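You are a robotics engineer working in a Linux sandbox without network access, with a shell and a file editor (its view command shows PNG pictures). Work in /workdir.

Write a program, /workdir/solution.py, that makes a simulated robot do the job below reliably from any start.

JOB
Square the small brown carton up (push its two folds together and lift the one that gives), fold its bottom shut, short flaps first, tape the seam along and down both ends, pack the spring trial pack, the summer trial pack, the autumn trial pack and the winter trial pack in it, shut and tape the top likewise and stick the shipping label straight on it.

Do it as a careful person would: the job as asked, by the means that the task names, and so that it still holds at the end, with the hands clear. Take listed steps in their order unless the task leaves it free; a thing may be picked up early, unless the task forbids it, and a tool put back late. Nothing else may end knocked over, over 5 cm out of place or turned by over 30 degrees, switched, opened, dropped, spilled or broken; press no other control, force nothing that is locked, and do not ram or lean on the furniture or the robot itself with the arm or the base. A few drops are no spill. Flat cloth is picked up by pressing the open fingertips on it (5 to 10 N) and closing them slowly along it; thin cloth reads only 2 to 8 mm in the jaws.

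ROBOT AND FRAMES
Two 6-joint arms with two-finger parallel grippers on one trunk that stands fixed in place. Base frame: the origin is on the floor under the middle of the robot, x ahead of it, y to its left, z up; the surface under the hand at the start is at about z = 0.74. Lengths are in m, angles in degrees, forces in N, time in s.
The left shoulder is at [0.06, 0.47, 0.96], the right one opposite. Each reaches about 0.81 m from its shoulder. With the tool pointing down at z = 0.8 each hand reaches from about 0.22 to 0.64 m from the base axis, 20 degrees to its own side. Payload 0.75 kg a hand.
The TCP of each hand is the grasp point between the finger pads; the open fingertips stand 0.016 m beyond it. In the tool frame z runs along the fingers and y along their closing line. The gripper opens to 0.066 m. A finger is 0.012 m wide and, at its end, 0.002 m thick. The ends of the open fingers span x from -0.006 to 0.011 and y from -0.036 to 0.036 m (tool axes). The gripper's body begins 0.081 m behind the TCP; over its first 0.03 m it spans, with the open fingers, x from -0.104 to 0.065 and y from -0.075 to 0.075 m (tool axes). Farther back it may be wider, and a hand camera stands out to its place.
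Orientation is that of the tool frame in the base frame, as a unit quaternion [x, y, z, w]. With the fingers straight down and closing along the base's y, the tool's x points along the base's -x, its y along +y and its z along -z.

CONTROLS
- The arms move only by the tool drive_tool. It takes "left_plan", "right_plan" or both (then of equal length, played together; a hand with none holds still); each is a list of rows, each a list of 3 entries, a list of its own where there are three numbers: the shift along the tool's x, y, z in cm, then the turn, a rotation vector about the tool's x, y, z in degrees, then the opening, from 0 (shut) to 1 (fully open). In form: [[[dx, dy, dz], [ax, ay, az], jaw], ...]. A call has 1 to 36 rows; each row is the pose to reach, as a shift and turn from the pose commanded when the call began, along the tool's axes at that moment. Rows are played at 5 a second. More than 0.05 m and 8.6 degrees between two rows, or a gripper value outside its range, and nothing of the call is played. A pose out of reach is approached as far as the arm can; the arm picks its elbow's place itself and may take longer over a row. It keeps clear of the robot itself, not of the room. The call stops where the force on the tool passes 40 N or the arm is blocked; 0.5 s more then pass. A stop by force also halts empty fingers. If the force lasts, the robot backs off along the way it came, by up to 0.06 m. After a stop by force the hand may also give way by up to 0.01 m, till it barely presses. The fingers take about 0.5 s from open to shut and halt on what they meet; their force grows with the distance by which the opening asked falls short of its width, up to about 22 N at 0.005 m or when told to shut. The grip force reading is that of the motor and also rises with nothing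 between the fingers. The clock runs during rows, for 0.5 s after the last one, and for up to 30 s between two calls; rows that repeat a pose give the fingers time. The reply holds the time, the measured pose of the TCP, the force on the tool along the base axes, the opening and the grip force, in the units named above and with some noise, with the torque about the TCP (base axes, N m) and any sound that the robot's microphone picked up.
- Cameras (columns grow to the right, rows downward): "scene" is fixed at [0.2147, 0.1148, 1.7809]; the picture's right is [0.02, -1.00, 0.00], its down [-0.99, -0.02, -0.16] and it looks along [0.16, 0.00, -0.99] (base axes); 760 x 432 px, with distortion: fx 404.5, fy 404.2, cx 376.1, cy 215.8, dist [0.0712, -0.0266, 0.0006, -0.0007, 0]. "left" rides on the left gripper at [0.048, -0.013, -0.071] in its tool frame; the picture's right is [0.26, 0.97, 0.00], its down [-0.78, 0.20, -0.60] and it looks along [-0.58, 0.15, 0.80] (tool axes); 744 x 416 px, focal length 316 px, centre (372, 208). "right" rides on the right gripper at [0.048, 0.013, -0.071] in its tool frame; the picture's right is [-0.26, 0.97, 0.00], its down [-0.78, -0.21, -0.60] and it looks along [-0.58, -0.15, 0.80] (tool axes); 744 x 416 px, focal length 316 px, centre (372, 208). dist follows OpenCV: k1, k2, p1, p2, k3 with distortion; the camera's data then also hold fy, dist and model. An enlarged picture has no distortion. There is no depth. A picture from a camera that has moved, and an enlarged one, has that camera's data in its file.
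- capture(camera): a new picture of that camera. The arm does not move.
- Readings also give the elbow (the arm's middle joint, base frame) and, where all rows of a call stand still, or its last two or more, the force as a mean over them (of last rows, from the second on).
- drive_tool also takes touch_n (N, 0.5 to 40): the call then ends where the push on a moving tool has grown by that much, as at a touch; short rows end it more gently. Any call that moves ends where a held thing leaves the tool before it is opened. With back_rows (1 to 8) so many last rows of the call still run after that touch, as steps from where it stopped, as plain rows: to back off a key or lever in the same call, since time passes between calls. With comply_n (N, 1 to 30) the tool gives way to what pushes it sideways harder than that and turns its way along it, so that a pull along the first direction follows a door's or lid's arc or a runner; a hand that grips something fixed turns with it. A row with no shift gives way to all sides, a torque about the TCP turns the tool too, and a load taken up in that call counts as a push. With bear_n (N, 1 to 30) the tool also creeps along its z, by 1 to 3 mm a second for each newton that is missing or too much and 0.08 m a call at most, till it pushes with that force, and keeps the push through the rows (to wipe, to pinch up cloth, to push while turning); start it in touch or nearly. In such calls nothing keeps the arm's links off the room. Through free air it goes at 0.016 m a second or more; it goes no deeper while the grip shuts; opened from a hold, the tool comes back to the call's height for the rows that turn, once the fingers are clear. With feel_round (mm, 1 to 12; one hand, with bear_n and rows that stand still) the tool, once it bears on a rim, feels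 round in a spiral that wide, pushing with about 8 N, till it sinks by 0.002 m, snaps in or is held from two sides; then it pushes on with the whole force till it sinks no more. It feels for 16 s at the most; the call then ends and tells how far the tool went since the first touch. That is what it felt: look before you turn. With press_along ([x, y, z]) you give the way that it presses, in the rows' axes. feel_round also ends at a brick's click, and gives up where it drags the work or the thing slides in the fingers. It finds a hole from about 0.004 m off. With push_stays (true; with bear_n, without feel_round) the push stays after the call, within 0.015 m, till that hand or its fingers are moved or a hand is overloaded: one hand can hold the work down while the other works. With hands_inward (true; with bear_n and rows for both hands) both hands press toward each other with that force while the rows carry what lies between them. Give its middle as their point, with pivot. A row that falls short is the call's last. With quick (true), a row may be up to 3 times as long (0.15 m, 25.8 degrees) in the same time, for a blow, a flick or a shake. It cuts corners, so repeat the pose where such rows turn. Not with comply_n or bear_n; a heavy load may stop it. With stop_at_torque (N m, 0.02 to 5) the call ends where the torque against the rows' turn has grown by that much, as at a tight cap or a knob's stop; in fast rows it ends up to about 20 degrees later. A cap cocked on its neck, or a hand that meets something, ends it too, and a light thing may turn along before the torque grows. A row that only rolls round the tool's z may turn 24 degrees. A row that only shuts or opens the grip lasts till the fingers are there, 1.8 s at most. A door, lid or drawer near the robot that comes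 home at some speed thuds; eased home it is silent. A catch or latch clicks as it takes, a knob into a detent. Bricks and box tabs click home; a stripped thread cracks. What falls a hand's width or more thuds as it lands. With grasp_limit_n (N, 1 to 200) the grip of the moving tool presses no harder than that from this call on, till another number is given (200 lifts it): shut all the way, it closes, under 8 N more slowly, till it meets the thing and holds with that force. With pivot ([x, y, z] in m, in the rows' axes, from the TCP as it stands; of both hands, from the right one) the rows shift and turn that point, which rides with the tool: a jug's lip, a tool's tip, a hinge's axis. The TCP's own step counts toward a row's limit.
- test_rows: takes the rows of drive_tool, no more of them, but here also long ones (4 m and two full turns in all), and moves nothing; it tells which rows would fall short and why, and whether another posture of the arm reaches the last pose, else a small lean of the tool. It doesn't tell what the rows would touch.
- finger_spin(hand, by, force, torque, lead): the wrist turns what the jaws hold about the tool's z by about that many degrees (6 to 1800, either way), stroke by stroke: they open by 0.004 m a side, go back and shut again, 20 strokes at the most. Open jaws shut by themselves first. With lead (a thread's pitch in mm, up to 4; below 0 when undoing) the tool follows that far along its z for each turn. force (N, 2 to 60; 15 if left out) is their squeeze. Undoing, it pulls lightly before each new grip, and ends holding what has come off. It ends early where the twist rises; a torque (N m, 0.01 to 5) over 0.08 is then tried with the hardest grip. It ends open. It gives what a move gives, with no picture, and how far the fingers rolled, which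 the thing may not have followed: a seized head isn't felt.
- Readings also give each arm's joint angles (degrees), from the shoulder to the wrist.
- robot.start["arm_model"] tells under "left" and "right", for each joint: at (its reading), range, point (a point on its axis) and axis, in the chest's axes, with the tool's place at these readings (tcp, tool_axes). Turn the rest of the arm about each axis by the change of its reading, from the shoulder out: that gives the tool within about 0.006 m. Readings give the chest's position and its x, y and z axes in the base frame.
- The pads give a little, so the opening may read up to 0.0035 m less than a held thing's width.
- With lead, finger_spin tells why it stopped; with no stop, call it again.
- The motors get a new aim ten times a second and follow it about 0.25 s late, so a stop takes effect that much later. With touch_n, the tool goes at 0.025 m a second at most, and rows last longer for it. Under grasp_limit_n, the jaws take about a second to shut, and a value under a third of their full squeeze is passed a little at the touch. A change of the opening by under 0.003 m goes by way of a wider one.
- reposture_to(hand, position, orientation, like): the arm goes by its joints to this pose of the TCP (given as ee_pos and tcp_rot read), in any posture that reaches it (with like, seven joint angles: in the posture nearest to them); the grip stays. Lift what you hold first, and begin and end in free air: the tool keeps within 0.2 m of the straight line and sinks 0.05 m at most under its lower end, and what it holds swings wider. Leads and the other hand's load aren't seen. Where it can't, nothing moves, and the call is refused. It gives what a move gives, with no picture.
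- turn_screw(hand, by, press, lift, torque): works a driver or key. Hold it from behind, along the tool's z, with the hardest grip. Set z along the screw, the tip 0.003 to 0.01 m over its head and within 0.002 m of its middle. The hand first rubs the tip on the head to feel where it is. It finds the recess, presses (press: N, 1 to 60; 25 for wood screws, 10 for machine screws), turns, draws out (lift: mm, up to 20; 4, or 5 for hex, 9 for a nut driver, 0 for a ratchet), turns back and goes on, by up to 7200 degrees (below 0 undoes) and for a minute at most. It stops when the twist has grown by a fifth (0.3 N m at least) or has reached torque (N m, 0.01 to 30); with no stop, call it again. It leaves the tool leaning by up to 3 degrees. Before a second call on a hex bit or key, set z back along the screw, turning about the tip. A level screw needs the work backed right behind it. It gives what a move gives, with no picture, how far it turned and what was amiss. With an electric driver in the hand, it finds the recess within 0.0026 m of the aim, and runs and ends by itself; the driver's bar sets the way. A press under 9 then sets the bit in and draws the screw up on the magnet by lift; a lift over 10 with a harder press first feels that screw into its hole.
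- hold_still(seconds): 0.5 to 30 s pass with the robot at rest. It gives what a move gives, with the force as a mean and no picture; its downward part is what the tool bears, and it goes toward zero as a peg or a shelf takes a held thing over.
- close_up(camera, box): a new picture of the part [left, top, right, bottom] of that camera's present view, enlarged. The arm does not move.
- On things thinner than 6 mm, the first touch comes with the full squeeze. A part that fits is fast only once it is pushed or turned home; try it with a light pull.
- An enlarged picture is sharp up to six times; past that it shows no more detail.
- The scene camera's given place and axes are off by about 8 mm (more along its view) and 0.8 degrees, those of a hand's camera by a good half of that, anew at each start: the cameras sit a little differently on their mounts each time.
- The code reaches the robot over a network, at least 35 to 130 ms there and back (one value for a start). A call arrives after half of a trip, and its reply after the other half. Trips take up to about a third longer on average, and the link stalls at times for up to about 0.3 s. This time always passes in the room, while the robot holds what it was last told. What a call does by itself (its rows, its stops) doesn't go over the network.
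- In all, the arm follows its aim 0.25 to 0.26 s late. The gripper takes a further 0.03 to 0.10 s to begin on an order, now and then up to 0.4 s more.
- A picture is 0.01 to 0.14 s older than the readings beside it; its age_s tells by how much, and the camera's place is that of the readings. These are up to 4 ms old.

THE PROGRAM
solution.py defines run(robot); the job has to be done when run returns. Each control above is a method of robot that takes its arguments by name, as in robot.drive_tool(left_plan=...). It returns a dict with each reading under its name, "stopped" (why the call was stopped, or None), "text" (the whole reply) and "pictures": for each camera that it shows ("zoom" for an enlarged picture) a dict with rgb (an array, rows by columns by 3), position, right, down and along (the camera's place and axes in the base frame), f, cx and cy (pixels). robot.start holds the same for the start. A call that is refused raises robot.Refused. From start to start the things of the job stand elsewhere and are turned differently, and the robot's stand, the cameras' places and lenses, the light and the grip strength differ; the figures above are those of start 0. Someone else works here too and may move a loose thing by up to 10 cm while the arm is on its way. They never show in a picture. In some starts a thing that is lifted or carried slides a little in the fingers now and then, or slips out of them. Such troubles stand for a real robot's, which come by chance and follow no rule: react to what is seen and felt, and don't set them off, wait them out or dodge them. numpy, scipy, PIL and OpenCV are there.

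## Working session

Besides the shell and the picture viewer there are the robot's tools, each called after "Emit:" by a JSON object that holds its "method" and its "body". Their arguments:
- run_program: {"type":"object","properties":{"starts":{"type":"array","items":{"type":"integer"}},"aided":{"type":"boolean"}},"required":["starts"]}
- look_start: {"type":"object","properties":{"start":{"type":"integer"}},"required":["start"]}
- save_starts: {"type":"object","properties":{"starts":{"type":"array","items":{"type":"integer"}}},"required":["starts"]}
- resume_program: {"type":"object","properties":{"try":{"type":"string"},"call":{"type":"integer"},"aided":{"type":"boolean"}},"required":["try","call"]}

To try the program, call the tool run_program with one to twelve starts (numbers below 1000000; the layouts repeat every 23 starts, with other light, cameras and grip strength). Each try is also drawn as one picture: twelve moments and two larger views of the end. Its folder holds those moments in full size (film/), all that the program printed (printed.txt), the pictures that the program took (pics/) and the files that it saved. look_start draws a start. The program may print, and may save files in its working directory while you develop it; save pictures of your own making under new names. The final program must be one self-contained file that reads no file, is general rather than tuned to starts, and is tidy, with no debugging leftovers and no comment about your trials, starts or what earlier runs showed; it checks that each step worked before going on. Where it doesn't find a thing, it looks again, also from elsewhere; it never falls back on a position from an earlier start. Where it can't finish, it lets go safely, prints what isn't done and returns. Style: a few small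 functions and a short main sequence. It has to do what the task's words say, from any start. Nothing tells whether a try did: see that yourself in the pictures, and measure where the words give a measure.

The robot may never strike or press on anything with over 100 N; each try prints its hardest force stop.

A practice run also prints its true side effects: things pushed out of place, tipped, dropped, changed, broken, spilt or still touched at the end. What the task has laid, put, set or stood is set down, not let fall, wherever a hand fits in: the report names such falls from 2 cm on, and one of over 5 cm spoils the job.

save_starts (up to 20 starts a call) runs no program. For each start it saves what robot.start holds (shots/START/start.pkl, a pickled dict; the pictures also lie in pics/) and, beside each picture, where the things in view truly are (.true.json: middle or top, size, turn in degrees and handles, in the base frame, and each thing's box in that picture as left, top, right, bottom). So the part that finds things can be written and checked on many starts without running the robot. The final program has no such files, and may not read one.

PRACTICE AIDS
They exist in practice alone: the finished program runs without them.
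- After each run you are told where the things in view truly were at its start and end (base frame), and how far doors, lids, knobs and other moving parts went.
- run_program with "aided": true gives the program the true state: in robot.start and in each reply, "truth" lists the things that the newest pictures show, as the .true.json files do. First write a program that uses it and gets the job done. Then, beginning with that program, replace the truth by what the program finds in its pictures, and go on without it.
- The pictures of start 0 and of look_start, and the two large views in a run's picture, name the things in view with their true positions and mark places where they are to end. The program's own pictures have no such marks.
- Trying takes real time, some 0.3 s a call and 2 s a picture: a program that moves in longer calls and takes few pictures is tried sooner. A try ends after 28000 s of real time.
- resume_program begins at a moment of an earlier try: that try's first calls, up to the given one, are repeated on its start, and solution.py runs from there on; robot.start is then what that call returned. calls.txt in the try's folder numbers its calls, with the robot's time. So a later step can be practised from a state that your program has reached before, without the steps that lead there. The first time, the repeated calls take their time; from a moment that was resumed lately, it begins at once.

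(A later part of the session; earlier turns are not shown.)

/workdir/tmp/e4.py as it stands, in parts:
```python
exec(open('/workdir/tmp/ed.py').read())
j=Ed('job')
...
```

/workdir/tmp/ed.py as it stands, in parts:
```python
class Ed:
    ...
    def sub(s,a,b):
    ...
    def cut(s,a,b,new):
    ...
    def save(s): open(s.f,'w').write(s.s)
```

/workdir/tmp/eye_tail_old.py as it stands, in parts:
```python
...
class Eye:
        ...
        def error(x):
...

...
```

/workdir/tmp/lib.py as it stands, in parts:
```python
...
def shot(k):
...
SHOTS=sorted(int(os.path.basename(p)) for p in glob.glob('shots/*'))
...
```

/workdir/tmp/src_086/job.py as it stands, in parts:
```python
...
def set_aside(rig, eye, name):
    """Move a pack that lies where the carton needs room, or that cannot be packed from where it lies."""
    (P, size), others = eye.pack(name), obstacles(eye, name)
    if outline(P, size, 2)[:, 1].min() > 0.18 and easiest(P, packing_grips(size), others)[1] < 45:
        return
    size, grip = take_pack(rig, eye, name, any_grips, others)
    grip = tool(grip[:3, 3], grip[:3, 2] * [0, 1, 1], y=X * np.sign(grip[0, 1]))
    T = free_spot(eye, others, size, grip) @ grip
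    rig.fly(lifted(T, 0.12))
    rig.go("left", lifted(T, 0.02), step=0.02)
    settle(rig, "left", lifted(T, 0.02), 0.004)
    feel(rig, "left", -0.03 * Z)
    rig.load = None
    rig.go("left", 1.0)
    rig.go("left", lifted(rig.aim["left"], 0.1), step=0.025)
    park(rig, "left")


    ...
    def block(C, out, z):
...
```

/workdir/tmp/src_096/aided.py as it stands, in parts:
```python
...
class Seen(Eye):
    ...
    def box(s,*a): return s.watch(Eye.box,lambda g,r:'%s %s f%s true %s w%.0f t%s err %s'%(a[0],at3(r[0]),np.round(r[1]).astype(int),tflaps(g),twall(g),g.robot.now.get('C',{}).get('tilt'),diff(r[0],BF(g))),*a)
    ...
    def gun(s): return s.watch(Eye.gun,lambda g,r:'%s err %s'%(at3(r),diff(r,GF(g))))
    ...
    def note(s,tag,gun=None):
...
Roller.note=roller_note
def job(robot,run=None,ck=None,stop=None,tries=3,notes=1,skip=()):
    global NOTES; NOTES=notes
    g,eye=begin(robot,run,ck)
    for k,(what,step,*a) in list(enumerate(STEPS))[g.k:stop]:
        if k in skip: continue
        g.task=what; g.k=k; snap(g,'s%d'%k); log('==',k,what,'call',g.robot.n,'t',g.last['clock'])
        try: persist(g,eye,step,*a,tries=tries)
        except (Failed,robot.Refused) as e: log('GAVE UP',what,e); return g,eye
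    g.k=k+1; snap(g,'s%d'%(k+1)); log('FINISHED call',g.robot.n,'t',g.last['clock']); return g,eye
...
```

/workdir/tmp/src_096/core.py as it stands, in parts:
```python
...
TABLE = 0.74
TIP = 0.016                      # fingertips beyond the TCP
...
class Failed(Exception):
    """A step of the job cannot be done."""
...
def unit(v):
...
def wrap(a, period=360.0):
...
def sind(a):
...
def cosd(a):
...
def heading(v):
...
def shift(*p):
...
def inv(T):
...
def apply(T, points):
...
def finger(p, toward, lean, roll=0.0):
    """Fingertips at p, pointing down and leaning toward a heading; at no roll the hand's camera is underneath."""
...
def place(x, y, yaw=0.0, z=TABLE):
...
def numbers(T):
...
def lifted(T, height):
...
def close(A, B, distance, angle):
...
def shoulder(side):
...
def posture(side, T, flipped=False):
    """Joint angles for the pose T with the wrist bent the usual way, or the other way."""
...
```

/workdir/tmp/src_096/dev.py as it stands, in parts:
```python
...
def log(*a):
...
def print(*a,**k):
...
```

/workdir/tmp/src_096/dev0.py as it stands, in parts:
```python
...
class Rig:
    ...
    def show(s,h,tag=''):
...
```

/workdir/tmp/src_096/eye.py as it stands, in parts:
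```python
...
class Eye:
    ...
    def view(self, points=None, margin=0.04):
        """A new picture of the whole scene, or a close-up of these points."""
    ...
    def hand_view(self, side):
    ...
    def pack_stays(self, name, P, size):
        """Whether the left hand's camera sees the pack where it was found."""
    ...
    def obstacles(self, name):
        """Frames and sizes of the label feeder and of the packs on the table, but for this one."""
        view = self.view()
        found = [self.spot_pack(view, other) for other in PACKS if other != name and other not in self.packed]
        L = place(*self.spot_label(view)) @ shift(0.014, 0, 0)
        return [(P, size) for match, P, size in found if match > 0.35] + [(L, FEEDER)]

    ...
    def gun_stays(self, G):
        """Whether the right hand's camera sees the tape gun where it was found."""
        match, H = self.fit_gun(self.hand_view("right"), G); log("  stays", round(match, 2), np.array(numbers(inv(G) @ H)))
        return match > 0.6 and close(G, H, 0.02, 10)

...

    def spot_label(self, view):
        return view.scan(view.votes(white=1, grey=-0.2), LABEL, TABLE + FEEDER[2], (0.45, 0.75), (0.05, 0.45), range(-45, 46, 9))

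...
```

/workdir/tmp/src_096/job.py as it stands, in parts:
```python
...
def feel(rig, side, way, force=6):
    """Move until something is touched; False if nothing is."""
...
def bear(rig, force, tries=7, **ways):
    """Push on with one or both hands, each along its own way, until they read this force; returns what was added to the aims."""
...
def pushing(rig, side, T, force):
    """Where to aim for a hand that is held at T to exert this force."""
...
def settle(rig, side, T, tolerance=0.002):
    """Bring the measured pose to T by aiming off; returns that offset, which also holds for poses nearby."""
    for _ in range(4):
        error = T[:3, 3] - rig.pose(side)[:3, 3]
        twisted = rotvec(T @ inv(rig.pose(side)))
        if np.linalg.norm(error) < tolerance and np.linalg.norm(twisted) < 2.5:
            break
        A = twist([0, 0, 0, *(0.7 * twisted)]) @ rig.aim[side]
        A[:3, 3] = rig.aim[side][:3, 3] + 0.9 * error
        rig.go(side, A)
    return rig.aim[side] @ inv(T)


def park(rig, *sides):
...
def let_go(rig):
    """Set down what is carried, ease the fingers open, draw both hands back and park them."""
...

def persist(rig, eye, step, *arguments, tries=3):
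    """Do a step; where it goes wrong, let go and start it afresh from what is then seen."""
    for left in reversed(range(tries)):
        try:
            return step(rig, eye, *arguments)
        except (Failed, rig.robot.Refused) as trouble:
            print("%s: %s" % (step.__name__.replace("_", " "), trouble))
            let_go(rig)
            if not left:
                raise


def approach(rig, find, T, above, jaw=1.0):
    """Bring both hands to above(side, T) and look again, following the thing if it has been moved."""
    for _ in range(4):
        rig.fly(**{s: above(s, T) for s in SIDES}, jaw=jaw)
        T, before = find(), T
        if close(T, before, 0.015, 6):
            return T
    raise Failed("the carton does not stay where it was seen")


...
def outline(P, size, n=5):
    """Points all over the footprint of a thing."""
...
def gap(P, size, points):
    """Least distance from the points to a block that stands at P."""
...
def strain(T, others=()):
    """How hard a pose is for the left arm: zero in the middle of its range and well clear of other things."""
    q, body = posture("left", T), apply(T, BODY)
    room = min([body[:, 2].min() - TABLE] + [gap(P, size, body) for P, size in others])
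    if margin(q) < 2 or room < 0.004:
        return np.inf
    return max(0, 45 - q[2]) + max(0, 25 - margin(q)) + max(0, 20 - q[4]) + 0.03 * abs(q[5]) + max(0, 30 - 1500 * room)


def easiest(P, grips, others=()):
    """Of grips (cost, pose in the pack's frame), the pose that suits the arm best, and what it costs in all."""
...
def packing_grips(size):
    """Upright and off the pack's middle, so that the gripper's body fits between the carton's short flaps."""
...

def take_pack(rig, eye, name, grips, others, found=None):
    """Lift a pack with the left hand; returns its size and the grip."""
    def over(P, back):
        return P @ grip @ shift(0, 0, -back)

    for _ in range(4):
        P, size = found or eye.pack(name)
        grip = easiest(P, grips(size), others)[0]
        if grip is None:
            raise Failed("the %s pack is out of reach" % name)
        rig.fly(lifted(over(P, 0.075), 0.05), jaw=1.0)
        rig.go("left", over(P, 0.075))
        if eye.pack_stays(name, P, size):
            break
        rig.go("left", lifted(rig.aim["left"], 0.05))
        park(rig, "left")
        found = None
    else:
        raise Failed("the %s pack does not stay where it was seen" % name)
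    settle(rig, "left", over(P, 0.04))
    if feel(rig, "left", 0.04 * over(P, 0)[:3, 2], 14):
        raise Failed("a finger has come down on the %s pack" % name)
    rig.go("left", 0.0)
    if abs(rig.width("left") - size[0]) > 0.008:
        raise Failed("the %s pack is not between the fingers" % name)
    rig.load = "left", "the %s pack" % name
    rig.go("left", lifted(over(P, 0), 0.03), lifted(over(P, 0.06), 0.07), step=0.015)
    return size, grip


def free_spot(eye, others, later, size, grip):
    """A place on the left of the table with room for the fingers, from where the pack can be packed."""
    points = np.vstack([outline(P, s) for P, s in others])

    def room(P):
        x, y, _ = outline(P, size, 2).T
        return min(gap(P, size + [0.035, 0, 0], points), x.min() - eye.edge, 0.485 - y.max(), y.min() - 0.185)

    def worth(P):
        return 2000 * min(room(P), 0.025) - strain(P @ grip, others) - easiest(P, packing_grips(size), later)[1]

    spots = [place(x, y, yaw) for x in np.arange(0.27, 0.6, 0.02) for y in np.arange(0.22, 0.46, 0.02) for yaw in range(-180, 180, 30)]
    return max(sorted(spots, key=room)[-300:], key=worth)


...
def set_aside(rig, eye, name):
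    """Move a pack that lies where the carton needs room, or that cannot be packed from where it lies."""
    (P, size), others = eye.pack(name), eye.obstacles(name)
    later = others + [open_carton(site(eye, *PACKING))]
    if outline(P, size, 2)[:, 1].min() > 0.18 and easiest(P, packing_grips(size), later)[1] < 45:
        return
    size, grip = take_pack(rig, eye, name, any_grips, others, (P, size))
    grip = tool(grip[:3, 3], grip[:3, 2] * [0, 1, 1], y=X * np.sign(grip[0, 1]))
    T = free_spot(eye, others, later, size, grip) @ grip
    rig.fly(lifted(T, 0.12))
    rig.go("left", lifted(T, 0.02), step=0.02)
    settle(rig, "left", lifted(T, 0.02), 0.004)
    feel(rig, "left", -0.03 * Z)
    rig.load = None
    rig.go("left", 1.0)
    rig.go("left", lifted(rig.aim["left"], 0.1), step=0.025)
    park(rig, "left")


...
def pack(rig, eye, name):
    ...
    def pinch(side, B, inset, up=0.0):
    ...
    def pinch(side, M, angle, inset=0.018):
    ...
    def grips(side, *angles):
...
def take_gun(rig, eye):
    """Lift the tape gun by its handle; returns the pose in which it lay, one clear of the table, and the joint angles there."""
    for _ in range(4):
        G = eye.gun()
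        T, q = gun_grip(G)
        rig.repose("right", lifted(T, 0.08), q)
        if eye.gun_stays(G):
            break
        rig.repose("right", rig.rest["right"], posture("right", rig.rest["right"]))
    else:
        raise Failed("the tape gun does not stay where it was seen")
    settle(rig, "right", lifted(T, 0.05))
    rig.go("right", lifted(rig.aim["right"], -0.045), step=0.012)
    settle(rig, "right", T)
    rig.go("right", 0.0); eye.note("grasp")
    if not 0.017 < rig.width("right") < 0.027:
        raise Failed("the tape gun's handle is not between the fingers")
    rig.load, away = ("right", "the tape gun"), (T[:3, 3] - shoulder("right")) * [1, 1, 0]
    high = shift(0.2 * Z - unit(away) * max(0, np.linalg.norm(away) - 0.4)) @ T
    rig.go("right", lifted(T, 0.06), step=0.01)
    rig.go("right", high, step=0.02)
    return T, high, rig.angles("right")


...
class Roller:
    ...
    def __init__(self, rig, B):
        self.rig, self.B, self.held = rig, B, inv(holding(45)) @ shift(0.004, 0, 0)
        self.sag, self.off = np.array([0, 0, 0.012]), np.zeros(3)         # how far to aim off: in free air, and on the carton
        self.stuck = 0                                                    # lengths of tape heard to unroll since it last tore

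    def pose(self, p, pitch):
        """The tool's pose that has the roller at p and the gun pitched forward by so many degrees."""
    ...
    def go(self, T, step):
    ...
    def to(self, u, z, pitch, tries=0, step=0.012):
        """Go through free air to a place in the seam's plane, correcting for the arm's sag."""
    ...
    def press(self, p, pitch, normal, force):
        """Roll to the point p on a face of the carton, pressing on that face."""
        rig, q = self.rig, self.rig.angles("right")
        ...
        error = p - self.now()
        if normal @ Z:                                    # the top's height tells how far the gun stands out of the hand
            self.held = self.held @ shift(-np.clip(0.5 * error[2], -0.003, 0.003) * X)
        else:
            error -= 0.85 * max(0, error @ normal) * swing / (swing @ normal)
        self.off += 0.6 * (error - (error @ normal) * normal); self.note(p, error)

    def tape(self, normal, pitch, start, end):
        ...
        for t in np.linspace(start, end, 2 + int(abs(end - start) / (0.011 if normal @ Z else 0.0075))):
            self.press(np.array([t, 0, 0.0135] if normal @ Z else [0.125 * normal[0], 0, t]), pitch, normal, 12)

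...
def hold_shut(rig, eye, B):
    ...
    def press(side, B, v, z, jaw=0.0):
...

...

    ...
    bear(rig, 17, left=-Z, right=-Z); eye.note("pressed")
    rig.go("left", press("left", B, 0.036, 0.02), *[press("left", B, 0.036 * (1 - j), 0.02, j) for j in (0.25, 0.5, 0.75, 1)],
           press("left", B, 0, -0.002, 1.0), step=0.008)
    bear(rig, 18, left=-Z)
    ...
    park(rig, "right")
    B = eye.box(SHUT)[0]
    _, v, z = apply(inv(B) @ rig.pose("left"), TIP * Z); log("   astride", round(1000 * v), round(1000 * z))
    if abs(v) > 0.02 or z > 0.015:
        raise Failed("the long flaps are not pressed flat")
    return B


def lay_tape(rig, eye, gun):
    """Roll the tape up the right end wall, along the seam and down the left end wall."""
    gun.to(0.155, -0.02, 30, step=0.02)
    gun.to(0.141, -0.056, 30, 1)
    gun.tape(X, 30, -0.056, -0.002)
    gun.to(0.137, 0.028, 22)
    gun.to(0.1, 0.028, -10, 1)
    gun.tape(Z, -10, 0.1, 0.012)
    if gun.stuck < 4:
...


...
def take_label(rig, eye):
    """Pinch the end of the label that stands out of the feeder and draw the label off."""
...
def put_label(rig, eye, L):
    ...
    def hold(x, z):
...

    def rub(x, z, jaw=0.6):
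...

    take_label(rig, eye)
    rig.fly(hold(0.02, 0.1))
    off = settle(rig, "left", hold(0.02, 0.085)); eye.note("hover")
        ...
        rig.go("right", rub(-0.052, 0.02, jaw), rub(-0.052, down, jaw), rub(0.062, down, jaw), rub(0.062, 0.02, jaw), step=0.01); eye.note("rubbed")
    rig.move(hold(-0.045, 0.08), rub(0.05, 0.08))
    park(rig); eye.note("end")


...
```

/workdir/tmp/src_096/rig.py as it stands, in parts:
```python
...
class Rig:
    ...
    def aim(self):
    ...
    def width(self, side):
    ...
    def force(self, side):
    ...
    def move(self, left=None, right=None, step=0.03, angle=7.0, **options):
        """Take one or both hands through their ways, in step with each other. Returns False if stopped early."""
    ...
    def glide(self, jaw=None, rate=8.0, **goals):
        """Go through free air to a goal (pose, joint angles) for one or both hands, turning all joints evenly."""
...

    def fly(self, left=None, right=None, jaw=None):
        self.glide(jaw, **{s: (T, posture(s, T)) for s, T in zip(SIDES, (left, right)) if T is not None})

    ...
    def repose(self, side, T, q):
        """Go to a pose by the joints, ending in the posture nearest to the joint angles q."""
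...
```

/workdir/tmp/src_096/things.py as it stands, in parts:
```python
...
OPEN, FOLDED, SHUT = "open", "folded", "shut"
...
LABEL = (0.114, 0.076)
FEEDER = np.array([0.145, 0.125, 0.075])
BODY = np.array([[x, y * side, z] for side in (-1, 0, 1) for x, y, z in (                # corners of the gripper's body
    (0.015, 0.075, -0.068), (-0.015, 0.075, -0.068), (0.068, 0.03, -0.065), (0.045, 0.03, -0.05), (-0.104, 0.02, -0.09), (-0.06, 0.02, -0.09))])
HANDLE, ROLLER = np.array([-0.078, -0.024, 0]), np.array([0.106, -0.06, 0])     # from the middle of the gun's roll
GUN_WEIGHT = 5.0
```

```bash
cd /workdir; awk '/^== 17/,0' runs/096_start231/log.txt | cut -c1-200 | head -20; awk '/^== 17/,0' runs/096_start230/log.txt | cut -c1-200; cat > tmp/l5.py <<'EOF'
exec(open('/workdir/tmp/lib.py').read())
for k in sorted({k%23:k for k in SHOTS[::-1] if 'shipping label' in shot(k)[2]}.values()):
    d,pic,T=shot(k); l=T['shipping label']; L=place(*l['centre'][:2],wrap(l['yaw']+90,180),0.815)
    o=[]
    for roll in (-90,90):
        qs=[posture('left',L@finger([x-0.057,0,z],0,70,roll)) for x,z in ((-0.05,0.08),(-0.025,0),(0.018,0),(-0.11,0.16))]
        o.append(' '.join('%4d,%3d,%4d'%tuple(q[3:]) for q in qs))
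    print('%2d %.2f %.2f %3d'%(k,*numbers(L)),' || '.join(o))
for yaw in (-38,-44,-50):
  L=place(0.38,-0.13,yaw,0.845)@shift(0,0.028,0)
  print([posture('left',L@finger([0.018-0.057+x,0,z],0,70,roll))[3:].round() for roll in (-90,90) for x,z in ((0.02,0.1),(0,0),(-0.045,0))])
EOF
python3 tmp/l5.py
```

```text
== 17 sticking the label on call 734 t 1145.4
  box #735 shut 0.398 -0.144 -45 f[87 87] true [90, 90, 90, 90] w90 t90 err (-4 -3 -0.3) m0.99 1.0s
  label match 0.00
  label match 0.92
  label #738 0.652 0.160 -28 err (0 -5 -0.5) m0.92 0.5s
PRINT stick label: a pose is out of reach
  box #745 shut 0.398 -0.144 -45 f[88 89] true [90, 90, 90, 90] w90 t90 err (-4 -3 -0.4) m0.99 0.6s
  label match 0.00
  label match 0.92
  label #748 0.652 0.160 -28 err (0 -5 -0.5) m0.92 0.5s
PRINT stick label: a pose is out of reach
  box #755 shut 0.397 -0.144 -45 f[88 87] true [90, 90, 90, 90] w90 t90 err (-4 -3 -0.4) m0.98 0.5s
  label match 0.00
  label match 0.92
  label #758 0.652 0.160 -28 err (0 -5 -0.5) m0.92 0.6s
PRINT stick label: a pose is out of reach
GAVE UP sticking the label on a pose is out of reach
== 17 sticking the label on call 724 t 1031.9
  box #725 shut 0.374 -0.137 -45 f[88 90] true [88, 89, 90, 90] w90 t90 err (-4 -1 0.1) m0.94 0.6s
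  label match 0.00
  label match 0.96
  label #728 0.595 0.226 -6 err (-1 -6 -1.2) m0.96 0.5s
  label match 0.95
  label #732 0.594 0.226 -6 err (-2 -6 -1.1) m0.95 0.5s
    pinched #736 0.378 -0.136 -45 [88, 89, 90, 90] [-9  3  7] [2 0 1] label [-0.105  0.416 -0.023] 40 0
    hover #743 0.378 -0.136 -45 [88, 89, 90, 90] [1 1 1] [1 1 0] label [0.011 0.033 0.076] 2 34
    laid #745 0.378 -0.136 -45 [88, 89, 90, 90] [ 0 -1  1] [1 0 1] label [0.    0.032 0.016] 2 16
    held #750 0.378 -0.136 -45 [88, 89, 90, 90] [-1  0  2] [ 3  1 15] label [-0.001  0.032  0.015] 2 23
   down -0.006993536110100562
    out #752 0.378 -0.136 -45 [88, 89, 90, 90] [ 3 -4 -1] [ 2 -2 10] label [-0.003  0.03   0.004] 2 1
    alone #756 0.378 -0.136 -45 [88, 89, 90, 90] [-4  9 15] [ 0 -3 10] label [-0.004  0.029  0.003] 2 1
    rubbed #759 0.378 -0.137 -45 [88, 89, 90, 90] [-2  6 15] [ 0  0 -2] label [-0.004  0.031  0.001] 2 1
    rubbed #761 0.378 -0.137 -45 [88, 89, 90, 90] [-3  5 14] [ 1  0 -3] label [-0.004  0.031  0.001] 2 1
    rubbed #763 0.378 -0.137 -45 [88, 89, 90, 90] [-2  4 15] [-1 -1 -2] label [-0.004  0.031  0.001] 2 1
    end #767 0.378 -0.137 -45 [88, 89, 90, 90] [ 2 -1  1] [2 0 2] label [-0.004  0.031  0.001] 2 1
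  box #768 shut 0.374 -0.138 -45 f[87 89] true [88, 89, 90, 90] w90 t90 err (-4 -1 0.1) m0.92 0.7s
  label match 0.99
PRINT The label lies 0.8 degrees off the carton's length.
FINISHED call 769 t 1108.4
 0 0.60 0.23  -5 -127, 47,-116 -137, 53,-104 -139, 48,-108 -108, 45,-135 || -127, 47,  63 -137, 53,  75 -139, 48,  71 -108, 45,  44
 1 0.65 0.17 -28  177, 33, -88  178, 41, -89  178, 34, -88  176, 23, -86 ||  177, 33,  91  178, 41,  90  178, 34,  91  176, 23,  93
 2 0.56 0.23   0 -113, 54,-119 -123, 58,-106 -126, 54,-109  -94, 56,-138 || -113, 54,  60 -123, 58,  73 -126, 54,  70  -94, 56,  41
 3 0.56 0.26  10 -101, 58,-125 -110, 59,-112 -114, 56,-115  -85, 64,-141 || -101, 58,  54 -110, 59,  67 -114, 56,  64  -85, 64,  38
 4 0.60 0.24  20  -87, 64,-138  -93, 62,-128  -96, 58,-131  -77, 71,-148 ||  -87, 64,  41  -93, 62,  51  -96, 58,  48  -77, 71,  31
 5 0.62 0.18  10  -94, 56,-139 -101, 55,-129 -102, 52,-133  -83, 62,-149 ||  -94, 56,  40 -101, 55,  50 -102, 52,  46  -83, 62,  30
 6 0.60 0.21  10  -97, 57,-133 -105, 57,-122 -107, 53,-125  -85, 62,-146 ||  -97, 57,  46 -105, 57,  57 -107, 53,  54  -85, 62,  33
 7 0.56 0.23   0 -113, 54,-119 -123, 58,-106 -126, 54,-109  -94, 56,-138 || -113, 54,  60 -123, 58,  73 -126, 54,  70  -94, 56,  41
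 8 0.57 0.33 -26  145, 49, -75  153, 60, -85  155, 54, -82  120, 38, -50 ||  145, 49, 104  153, 60,  94  155, 54,  97  120, 38, 129
 9 0.59 0.22  11  -96, 58,-132 -104, 58,-120 -107, 55,-123  -83, 64,-144 ||  -96, 58,  47 -104, 58,  59 -107, 55,  56  -83, 64,  35
10 0.53 0.19 -18 -143, 48,-105 -151, 59, -96 -153, 53, -98 -118, 39,-130 || -143, 48,  74 -151, 59,  83 -153, 53,  81 -118, 39,  49
11 0.57 0.17  -7 -119, 48,-121 -128, 53,-109 -130, 48,-113 -101, 49,-138 || -119, 48,  58 -128, 53,  70 -130, 48,  66 -101, 49,  41
12 0.57 0.21 -17 -149, 45,-104 -156, 55, -96 -157, 49, -98 -129, 35,-124 || -149, 45,  75 -156, 55,  83 -157, 49,  81 -129, 35,  55
13 0.61 0.22  18  -87, 62,-139  -94, 60,-130  -97, 57,-133  -78, 70,-149 ||  -87, 62,  40  -94, 60,  49  -97, 57,  46  -78, 70,  30
14 0.67 0.18 -18 -157, 33,-104 -162, 40, -99 -161, 33,-101 -145, 25,-116 || -157, 33,  75 -162, 40,  80 -161, 33,  78 -145, 25,  63
15 0.62 0.16  14  -85, 62,-145  -91, 60,-136  -93, 56,-140  -78, 69,-153 ||  -85, 62,  34  -91, 60,  43  -93, 56,  39  -78, 69,  26
16 0.61 0.20  -9 -131, 43,-116 -140, 49,-106 -140, 44,-110 -112, 40,-134 || -131, 43,  63 -140, 49,  73 -140, 44,  69 -112, 40,  45
17 0.60 0.23   0 -117, 49,-122 -127, 53,-110 -129, 48,-113  -99, 50,-139 || -117, 49,  57 -127, 53,  69 -129, 48,  66  -99, 50,  40
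18 0.59 0.17  -4 -113, 49,-125 -123, 52,-113 -125, 48,-117  -97, 51,-141 || -113, 49,  54 -123, 52,  66 -125, 48,  62  -97, 51,  38
19 0.66 0.19 -11 -138, 37,-116 -146, 42,-107 -145, 37,-111 -122, 33,-131 || -138, 37,  63 -146, 42,  72 -145, 37,  68 -122, 33,  48
20 0.56 0.23   0 -113, 54,-119 -123, 58,-106 -126, 54,-109  -94, 56,-138 || -113, 54,  60 -123, 58,  73 -126, 54,  70  -94, 56,  41
21 0.54 0.28   0 -120, 54,-113 -131, 61,-100 -135, 56,-103  -97, 54,-136 || -120, 54,  66 -131, 61,  79 -135, 56,  76  -97, 54,  43
22 0.57 0.30 -21  171, 46, -86  173, 60, -88  173, 53, -88  160, 26, -75 ||  171, 46,  93  173, 60,  91  173, 53,  91  160, 26, 104
[array([-105.,   31., -151.]), array([-124.,   38., -127.]), array([-125.,   43., -122.]), array([-105.,   31.,   29.]), array([-124.,   38.,   53.]), array([-125.,   43.,   58.])]
[array([-116.,   24., -143.]), array([-137.,   34., -119.]), array([-139.,   40., -114.]), array([-116.,   24.,   37.]), array([-137.,   34.,   61.]), array([-139.,   40.,   66.])]
[array([-133.,   19., -130.]), array([-153.,   32., -109.]), array([-154.,   38., -105.]), array([-133.,   19.,   50.]), array([-153.,   32.,   71.]), array([-154.,   38.,   75.])]
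```

```bash
cd /workdir; cat tmp/h3.py; python3 tmp/h3.py 096_238 221 230 left;  python3 tmp/h3.py 096_238 258 265 left; python3 tmp/h3.py 096_238 258 265 right; awk '/^== 8/,/^== 9/' runs/096_start234/log.txt | cut -c1-200
```

```text
exec(open('/workdir/tmp/lib.py').read())
# fingertips in the believed carton frame
run,a,b=sys.argv[1].replace('_','_start'),int(sys.argv[2]),int(sys.argv[3]); B=None
for n in range(a,b+1):
    d,e,_,_=pickle.load(open('runs/%s/ck/%d.pkl'%(run,n),'rb')); l=d['last']; B=e['standing'] if B is None else B; o=[]
    for s in (sys.argv[4:] or SIDES):
        P=biased(s,rpose(l,s),d['bias'][s],rq(l,s))
        o+=[s[0],(1000*apply(inv(B)@P,TIP*Z)).round().astype(int),'aim',(1000*apply(inv(B)@d['aim'][s],TIP*Z)).round().astype(int),'F',(B[:3,:3].T@l[s+'_ft_force']).round().astype(int),'w%.0f'%(1000*l[s+'_gripper_width'])]
    print(n,re.sub(' +',' ',' '.join(map(str,o))))
221 l [-71 47 110] aim [-66 49 110] F [-6 2 -2] w0
222 l [-67 48 65] aim [-65 50 60] F [1 0 2] w0
223 l [-67 24 11] aim [-67 37 -9] F [-2 -3 13] w0
224 l [-67 24 11] aim [-68 38 -13] F [-1 -3 15] w0
225 l [-67 24 11] aim [-68 38 -13] F [-1 -3 15] w0
226 l [-62 10 12] aim [-65 0 -2] F [-4 2 9] w66
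227 l [-62 10 11] aim [-68 1 -13] F [-4 3 16] w66
228 l [-62 7 11] aim [-68 1 -13] F [-3 1 14] w66
229 l [-62 7 11] aim [-68 1 -13] F [-2 0 15] w66
230 l [-62 7 11] aim [-68 1 -13] F [-2 0 15] w66
258 l [-68 48 98] aim [-66 48 110] F [-6 3 -1] w0
259 l [-66 49 54] aim [-65 50 60] F [1 0 1] w0
260 l [-65 30 10] aim [-67 37 -9] F [-9 0 20] w0
261 l [-65 30 10] aim [-67 37 -9] F [-9 0 20] w0
262 l [-58 20 11] aim [-65 0 -2] F [-7 5 16] w66
263 l [-58 12 11] aim [-65 0 -2] F [-3 3 14] w66
264 l [-58 12 11] aim [-65 0 -2] F [-3 4 13] w66
265 l [-58 12 11] aim [-65 0 -2] F [-3 4 13] w66
258 r [ 22 -54 102] aim [ 21 -50 110] F [-1 -5 -2] w0
259 r [ 22 -52 59] aim [ 20 -50 60] F [1 1 2] w0
260 r [ 22 -35 7] aim [ 21 -38 -3] F [ 3 -1 19] w0
261 r [ 22 -35 7] aim [ 21 -38 -3] F [ 3 -1 19] w0
262 r [ 22 -35 7] aim [ 21 -38 -3] F [ 2 -4 18] w0
263 r [ 20 -41 73] aim [ 20 -40 90] F [ 0 1 -2] w0
264 r [ 134 -284 101] aim [ 135 -286 103] F [1 2 2] w66
265 r [ 134 -284 101] aim [ 135 -286 103] F [1 2 2] w66
== 8 taping the bottom call 227 t 411.2
  box #228 folded 0.353 -0.006 -87 f[40 38] true [39, 39, 86, 86] w89 t90 err (-2 5 0.9) m0.96 0.5s
  box #230 folded 0.353 -0.005 -87 f[40 38] true [39, 39, 86, 86] w89 t90 err (-2 6 0.7) m0.96 0.6s
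  box #237 folded 0.370 -0.136 -45 f[39 39] true [38, 38, 86, 86] w90 t90 err (-0 3 0.6) m0.95 0.6s
  box #239 folded 0.369 -0.135 -46 f[38 38] true [38, 38, 86, 86] w90 t90 err (-1 5 0.2) m0.92 0.6s
    pressed #242 0.369 -0.140 -45 [90, 90, 90, 90] [-3  2 16] [ 2 -1 16] 
  box #247 shut 0.363 -0.140 -45 f[89 88] true [90, 89, 90, 90] w90 t90 err (-3 4 0.0) m0.97 0.6s
   astride 23 12
PRINT tape seam: the long flaps are not pressed flat
  box #254 folded 0.338 -0.130 -61 f[55 51] true [52, 51, 87, 87] w90 t90 err (-1 3 0.8) m0.97 0.7s
  box #256 folded 0.338 -0.129 -61 f[54 51] true [52, 51, 87, 87] w90 t90 err (-2 3 0.9) m0.97 0.6s
  box #263 folded 0.374 -0.132 -45 f[53 51] true [52, 51, 87, 87] w90 t90 err (-1 3 1.0) m0.97 0.6s
  box #265 folded 0.373 -0.130 -46 f[53 52] true [52, 51, 87, 87] w90 t90 err (-2 5 0.1) m0.94 0.6s
    pressed #270 0.367 -0.138 -42 [90, 90, 90, 90] [-5  6 18] [ 2 -1 16] 
  box #274 shut 0.361 -0.138 -42 f[89 89] true [90, 86, 90, 90] w89 t90 err (-3 4 0.3) m0.97 0.7s
   astride 29 13
PRINT tape seam: the long flaps are not pressed flat
  box #281 folded 0.358 -0.134 -41 f[55 53] true [53, 52, 88, 88] w88 t90 err (-1 3 0.2) m0.97 0.7s
  box #283 folded 0.358 -0.134 -41 f[55 57] true [53, 52, 88, 88] w88 t90 err (-1 3 0.1) m0.97 0.6s
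  box #290 folded 0.373 -0.132 -44 f[55 52] true [52, 52, 88, 88] w89 t90 err (-1 4 0.8) m0.97 0.7s
  box #292 folded 0.373 -0.131 -45 f[54 54] true [52, 52, 88, 88] w89 t90 err (-1 5 0.3) m0.95 0.6s
    pressed #295 0.367 -0.139 -41 [90, 90, 90, 90] [-7  7 21] [ 1 -3 18] 
  box #299 shut 0.361 -0.139 -40 f[91 89] true [90, 86, 90, 90] w87 t90 err (-2 4 0.7) m0.97 0.5s
   astride 29 13
PRINT tape seam: the long flaps are not pressed flat
GAVE UP taping the bottom the long flaps are not pressed flat
```

```bash
cd /workdir; cat tmp/ed.py; cat b.sh bx.sh; cat > tmp/e1.py <<'EOF'
exec(open('/workdir/tmp/ed.py').read())
Ed('things').sub('''FEEDER = np.array([0.145, 0.125, 0.075])
''','''FEEDER = np.array([0.12, 0.118, 0.075])
''').sub('''HANDLE, ROLLER''','''PRONGS = np.array([[x, side * (0.0404 - 0.44 * z), z] for side in (-1, 1) for x in (-0.012, 0.014)       # outsides of the open fingers
                   for z in (0.0145, -0.005, -0.02, -0.035, -0.05)])
HANDLE, ROLLER''').save()
Ed('rig').sub('''    def fly(self, left=None, right=None, jaw=None):
        self.glide(jaw, **{s: (T, posture(s, T)) for''','''    def fly(self, left=None, right=None, jaw=None, flipped=False):
        self.glide(jaw, **{s: (T, posture(s, T, flipped)) for''').save()
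Ed('eye').sub('''        L = place(*self.spot_label(view)) @ shift(0.014, 0, 0)
        return [(P, size) for match, P, size in found if match > 0.35] + [(L, FEEDER)]''','''        L = place(*self.spot_label(view))
        return [(P, size) for match, P, size in found if match > 0.35] + [(L, [*LABEL, FEEDER[2]]), (L @ shift(0.026, 0, 0), FEEDER)]''').sub('close(G, H, 0.02, 10)','close(G, H, 0.03, 10)').sub('''    def spot_label(self''','''    def over_seam(self):
        self.hand_view("left")
        self.view(block(self.standing, [0.3, 0.2, 0.15]))

    def spot_label(self''').save()
j=Ed('job')
j.sub('''    q, body = posture("left", T), apply(T, BODY)
    room = min([body[:, 2].min() - TABLE] + [gap(P, size, body) for P, size in others])''','''    q, hand = posture("left", T), apply(T, np.vstack([BODY, PRONGS]))
    room = min([hand[:len(BODY), 2].min() - TABLE] + [gap(P, size, hand) for P, size in others])''')
j.cut('def take_pack(','def free_spot(','''def pull_free(rig, P, size, others):
    """Press on a pack that the fingers cannot get at, and slide it to where they can."""
    def cost(way):
        Q = shift(way) @ P
        return easiest(Q, packing_grips(size), others)[1] + 1000 * (gap(Q, size, points) < 0.003) + 200 * np.linalg.norm(way)

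    points, away = np.vstack([outline(Q, s, 9) for Q, s in others]), P[:3, 3] - shoulder("left")
    way = min([far * np.array([cosd(a), sind(a), 0]) for far in (0.06, 0.045, 0.03) for a in (180, 150, 210, 120, 240, 90, 270)], key=cost)
    T = finger(apply(P, size[2] * Z), heading(away), np.interp(np.linalg.norm(away), [0.6, 0.72], [18, 35])); log("   pull", way)
    rig.fly(lifted(T, 0.1), jaw=0.0)
    rig.go("left", lifted(T, 0.04), lifted(T, 0.004), step=0.015)
    bear(rig, 11, left=-Z)
    rig.go("left", pushing(rig, "left", shift(way) @ rig.aim["left"], 5 * unit(way)), None, step=0.006)
    rig.go("left", lifted(rig.pose("left"), 0.03), lifted(rig.pose("left"), 0.12), step=0.015)
    park(rig, "left")


def take_pack(rig, eye, name, grips, others):
    """Lift a pack with the left hand; returns its size and the grip."""
    def over(back):
        return P @ grip @ shift(0, 0, -back)

    for _ in range(5):
        P, size = eye.pack(name)
        grip, cost = easiest(P, grips(size), others)
        if cost > 55:
            pull_free(rig, P, size, others)
            continue
        rig.fly(lifted(over(0.075), 0.05), jaw=1.0)
        rig.go("left", over(0.075))
        if eye.pack_stays(name, P, size):
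            break
        rig.go("left", lifted(rig.aim["left"], 0.05))
        park(rig, "left")
    else:
        raise Failed("the fingers do not get at the %s pack" % name)
    for size in (size, size[::-1]):                       # its width tells whether it lies flat or on its side
        grip = lifted(grip, size[2] - max(grip[2, 3], 0.001) - 0.002) if rig.jaw["left"] == 0 else grip
        rig.go("left", 1.0) if rig.jaw["left"] == 0 else None
        settle(rig, "left", over(0.04))
        if feel(rig, "left", 0.04 * over(0)[:3, 2], 14):
            raise Failed("a finger has come down on the %s pack" % name)
        rig.go("left", 0.0)
        if abs(rig.width("left") - size[0]) < 0.0065:
            rig.load = "left", "the %s pack" % name
            rig.go("left", lifted(over(0), 0.03), lifted(over(0.06), 0.07), step=0.015)
            return size, grip
        if abs(rig.width("left") - size[2]) > 0.0065:
            break
    raise Failed("the %s pack is not between the fingers" % name)


''')
j.sub('''        grip = lifted(grip, size[2] - max(grip[2, 3], 0.001) - 0.002) if rig.jaw["left"] == 0 else grip
        rig.go("left", 1.0) if rig.jaw["left"] == 0 else None
''','')
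j.sub('''            break
    raise Failed("the %s pack is not between''','''            break
        grip = lifted(grip, size[0] - size[2])
        rig.go("left", 1.0)
    raise Failed("the %s pack is not between''')
j.sub('any_grips, others, (P, size))','any_grips, others)')
j.sub('''    B = eye.box(SHUT)[0]
    _, v, z = apply(inv(B) @ rig.pose("left"), TIP * Z); log("   astride", round(1000 * v), round(1000 * z))
    if abs(v) > 0.02 or z > 0.015:''','''    B = eye.box(SHUT)[0]
    _, v, z = apply(inv(B) @ rig.pose("left"), TIP * Z); log("   astride", round(1000 * v), round(1000 * z))
    if abs(v) > 0.032 or z > 0.021:''')
j.sub('''    rig.go("left", press("left", B, 0.036, 0.02), *[press("left", B, 0.036 * (1 - j), 0.02, j) for j in (0.25, 0.5, 0.75, 1)],
           press("left", B, 0, -0.002, 1.0), step=0.008)''','''    rig.go("left", *[press("left", B, 0.032 - 0.046 * jaw, 0.023, jaw) for jaw in (0, 0.25, 0.5, 0.75, 1)],
           press("left", B, -0.012, -0.002, 1.0), step=0.008)''')
j.sub('''        rig.repose("right", lifted(T, 0.08), q)
''','''        rig.repose("right", lifted(T, 0.08), q)
''')
j.sub('''    settle(rig, "right", lifted(T, 0.05))
    rig.go("right", lifted(rig.aim["right"], -0.045), step=0.012)
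''','''    behind = shift(-0.016 * G[:3, 0]) @ T                 # clear of the roll
    off = settle(rig, "right", lifted(behind, 0.05))
    rig.go("right", (off @ lifted(behind, 0.012), 0.85), off @ lifted(T, 0.002), step=0.012)
''')
j.sub('''        self.stuck = 0 ''','''        self.force = 12.0                                                 # to aim for on the top
        self.stuck = 0 ''')
j.sub('''            self.held = self.held @ shift(-np.clip(0.5 * error[2], -0.003, 0.003) * X)
''','''            self.held = self.held @ shift(-np.clip(0.5 * error[2], -0.003, 0.003) * X)
            self.force = np.clip(force + 0.4 * (11 - GUN_WEIGHT - rig.force("right")[2]), 10, 22)
''')
j.sub('''            self.press(np.array([t, 0, 0.0135] if normal @ Z else [0.125 * normal[0], 0, t]), pitch, normal, 12)''','''            if normal @ Z:
                self.press(np.array([t, 0, 0.0135]), pitch, normal, self.force)
            else:
                self.press([0.125, 0.004, 0] * normal[0] + t * Z, pitch, normal, 12)'''.replace('[0.125, 0.004, 0] * normal[0]','normal[0] * np.array([0.125, 0.004, 0])'))
j.sub('''    gun.to(0.155, -0.02, 30, step=0.02)
''','''    gun.to(0.09, 0.03, -10, 1, 0.02); eye.over_seam()
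    gun.to(0.16, 0.035, 15, step=0.02)
    gun.to(0.155, -0.02, 30, step=0.02)
''')
j.sub('''    gun.to(0.1, 0.028, -10, 1)
''','''    gun.to(0.1, 0.028, -10, 1); eye.over_seam()
''')
j.sub('''    for _ in range(4):
        rig.fly(pinch(L, -0.05, 0.08), jaw=0.6)
''','''    rig.repose("left", pinch(L, -0.1, 0.17), posture("left", pinch(L, -0.1, 0.17), True))
    for _ in range(4):
        rig.fly(pinch(L, -0.05, 0.08), jaw=0.6, flipped=True)
''')
j.sub('rig.fly(hold(0.02, 0.1))','rig.fly(hold(0.02, 0.1), flipped=True)')
j.sub('''    rig.move(hold(-0.045, 0.08), rub(0.05, 0.08))
''','''    rig.move(hold(-0.06, 0.16), rub(0.05, 0.08))
    rig.repose("left", rig.rest["left"], posture("left", rig.rest["left"]))
''')
j.cut('def persist(','def approach(','''def persist(rig, eye, step, *arguments, tries=4):
    """Do a step; where it goes wrong, let go and start it afresh from what is then seen."""
    while True:
        try:
            return step(rig, eye, *arguments)
        except (Failed, rig.robot.Refused) as trouble:
            print("%s: %s" % (step.__name__.replace("_", " "), trouble))
            let_go(rig)
            tries -= 0.5 if isinstance(trouble, Slipped) else 1
            if tries <= 0:
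                raise


''')
j.save()
EOF
python3 tmp/e1.py; sed -n '/^def take_pack/,/^def free_spot/p' src/job.py
```

```text
class Ed:
    def __init__(s,name): s.f='/workdir/src/%s.py'%name; s.s=open(s.f).read()
    def sub(s,a,b):
        assert s.s.count(a)==1,(s.s.count(a),a)
        s.s=s.s.replace(a,b); return s
    def cut(s,a,b,new):
        assert s.s.count(a)==1,(s.s.count(a),a)
        i=s.s.index(a); j=s.s.index(b,i) if b else len(s.s)
        s.s=s.s[:i]+new+s.s[j:]; return s
    def save(s): open(s.f,'w').write(s.s)
#!/bin/bash
# build solution.py for an experiment: b.sh 'job(robot,...)'
cd /workdir; rm -f tmp/counter; cat src/core.py src/things.py src/rig.py $(ls src/eye.py 2>/dev/null) src/job.py src/dev.py src/aided.py > solution.py; printf "def run(robot):\n    guarded(lambda: $1)\n" >> solution.py; python3 -m py_compile solution.py && date
#!/bin/bash
# build with an extra experiment file: bx.sh file 'call'
cd /workdir; rm -f tmp/counter; cat src/core.py src/things.py src/rig.py $(ls src/eye.py 2>/dev/null) src/job.py src/dev.py src/aided.py $1 > solution.py; printf "def run(robot):\n    guarded(lambda: $2)\n" >> solution.py; python3 -m py_compile solution.py && date
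def take_pack(rig, eye, name, grips, others):
    """Lift a pack with the left hand; returns its size and the grip."""
    def over(back):
        return P @ grip @ shift(0, 0, -back)

    for _ in range(5):
        P, size = eye.pack(name)
        grip, cost = easiest(P, grips(size), others)
        if cost > 55:
            pull_free(rig, P, size, others)
            continue
        rig.fly(lifted(over(0.075), 0.05), jaw=1.0)
        rig.go("left", over(0.075))
        if eye.pack_stays(name, P, size):
            break
        rig.go("left", lifted(rig.aim["left"], 0.05))
        park(rig, "left")
    else:
        raise Failed("the fingers do not get at the %s pack" % name)
    for size in (size, size[::-1]):                       # its width tells whether it lies flat or on its side
        settle(rig, "left", over(0.04))
        if feel(rig, "left", 0.04 * over(0)[:3, 2], 14):
            raise Failed("a finger has come down on the %s pack" % name)
        rig.go("left", 0.0)
        if abs(rig.width("left") - size[0]) < 0.0065:
            rig.load = "left", "the %s pack" % name
            rig.go("left", lifted(over(0), 0.03), lifted(over(0.06), 0.07), step=0.015)
            return size, grip
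        if abs(rig.width("left") - size[2]) > 0.0065:
            break
        grip = lifted(grip, size[0] - size[2])
        rig.go("left", 1.0)
    raise Failed("the %s pack is not between the fingers" % name)


def free_spot(eye, others, later, size, grip):
```

```bash
cd /workdir; sed -i 's/stop=None,tries=3/stop=None,tries=4/' src/aided.py; cat > tmp/x1.py <<'EOF'
def x1(robot):
    g,eye=job(robot,stop=9,tries=2,notes=3)
    if g.k==9:
        g.task='label'; take_label(g,eye); eye.note('taken'); g.fly(place(0.38,-0.13,-44,0.845)@finger([-0.02,0.028,0.15],0,70,-90),flipped=True); show(g,'left'); eye.note('there')
EOF
./bx.sh tmp/x1.py 'x1(robot)'; cat d.sh; cat tmp/d4.py | head -30
```

```text
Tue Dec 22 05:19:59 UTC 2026
#!/bin/bash
cd /workdir; cat src/core.py src/things.py src/rig.py $(ls src/eye.py 2>/dev/null) src/job.py src/dev.py > tmp/dry.py; echo "$1" >> tmp/dry.py; python3 tmp/dry.py
class E:
    edge=0.2
    def note(s,*a): pass
    def box(s,*a): return B,[0,0]
    def label(s): return place(0.6,0.25,0,0.815)
def bear(rig,f,**w): return {s:np.eye(4) for s in w}
for x,y in((0.38,-0.13),(0.43,-0.145)):
  for z in (0.917,0.845):
    B=place(x,y,-44,z); g=dry(); print('== hold',x,z); hold_shut(g,E(),B); park(g)
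    print('walls'); g.fly(**{s: B @ finger([0.19 * mirror(s), 0, 0.02], inward(s), 15) for s in SIDES}, jaw=1.0)
  g=dry(); print('== label'); put_label(g,E(),B@shift(0,0.028,0.002))
B=place(0.335,0.04,-86,0.845); g=dry(); print('== spread')
try: spread_flap(g,E())
except Failed as e: print(e)
```

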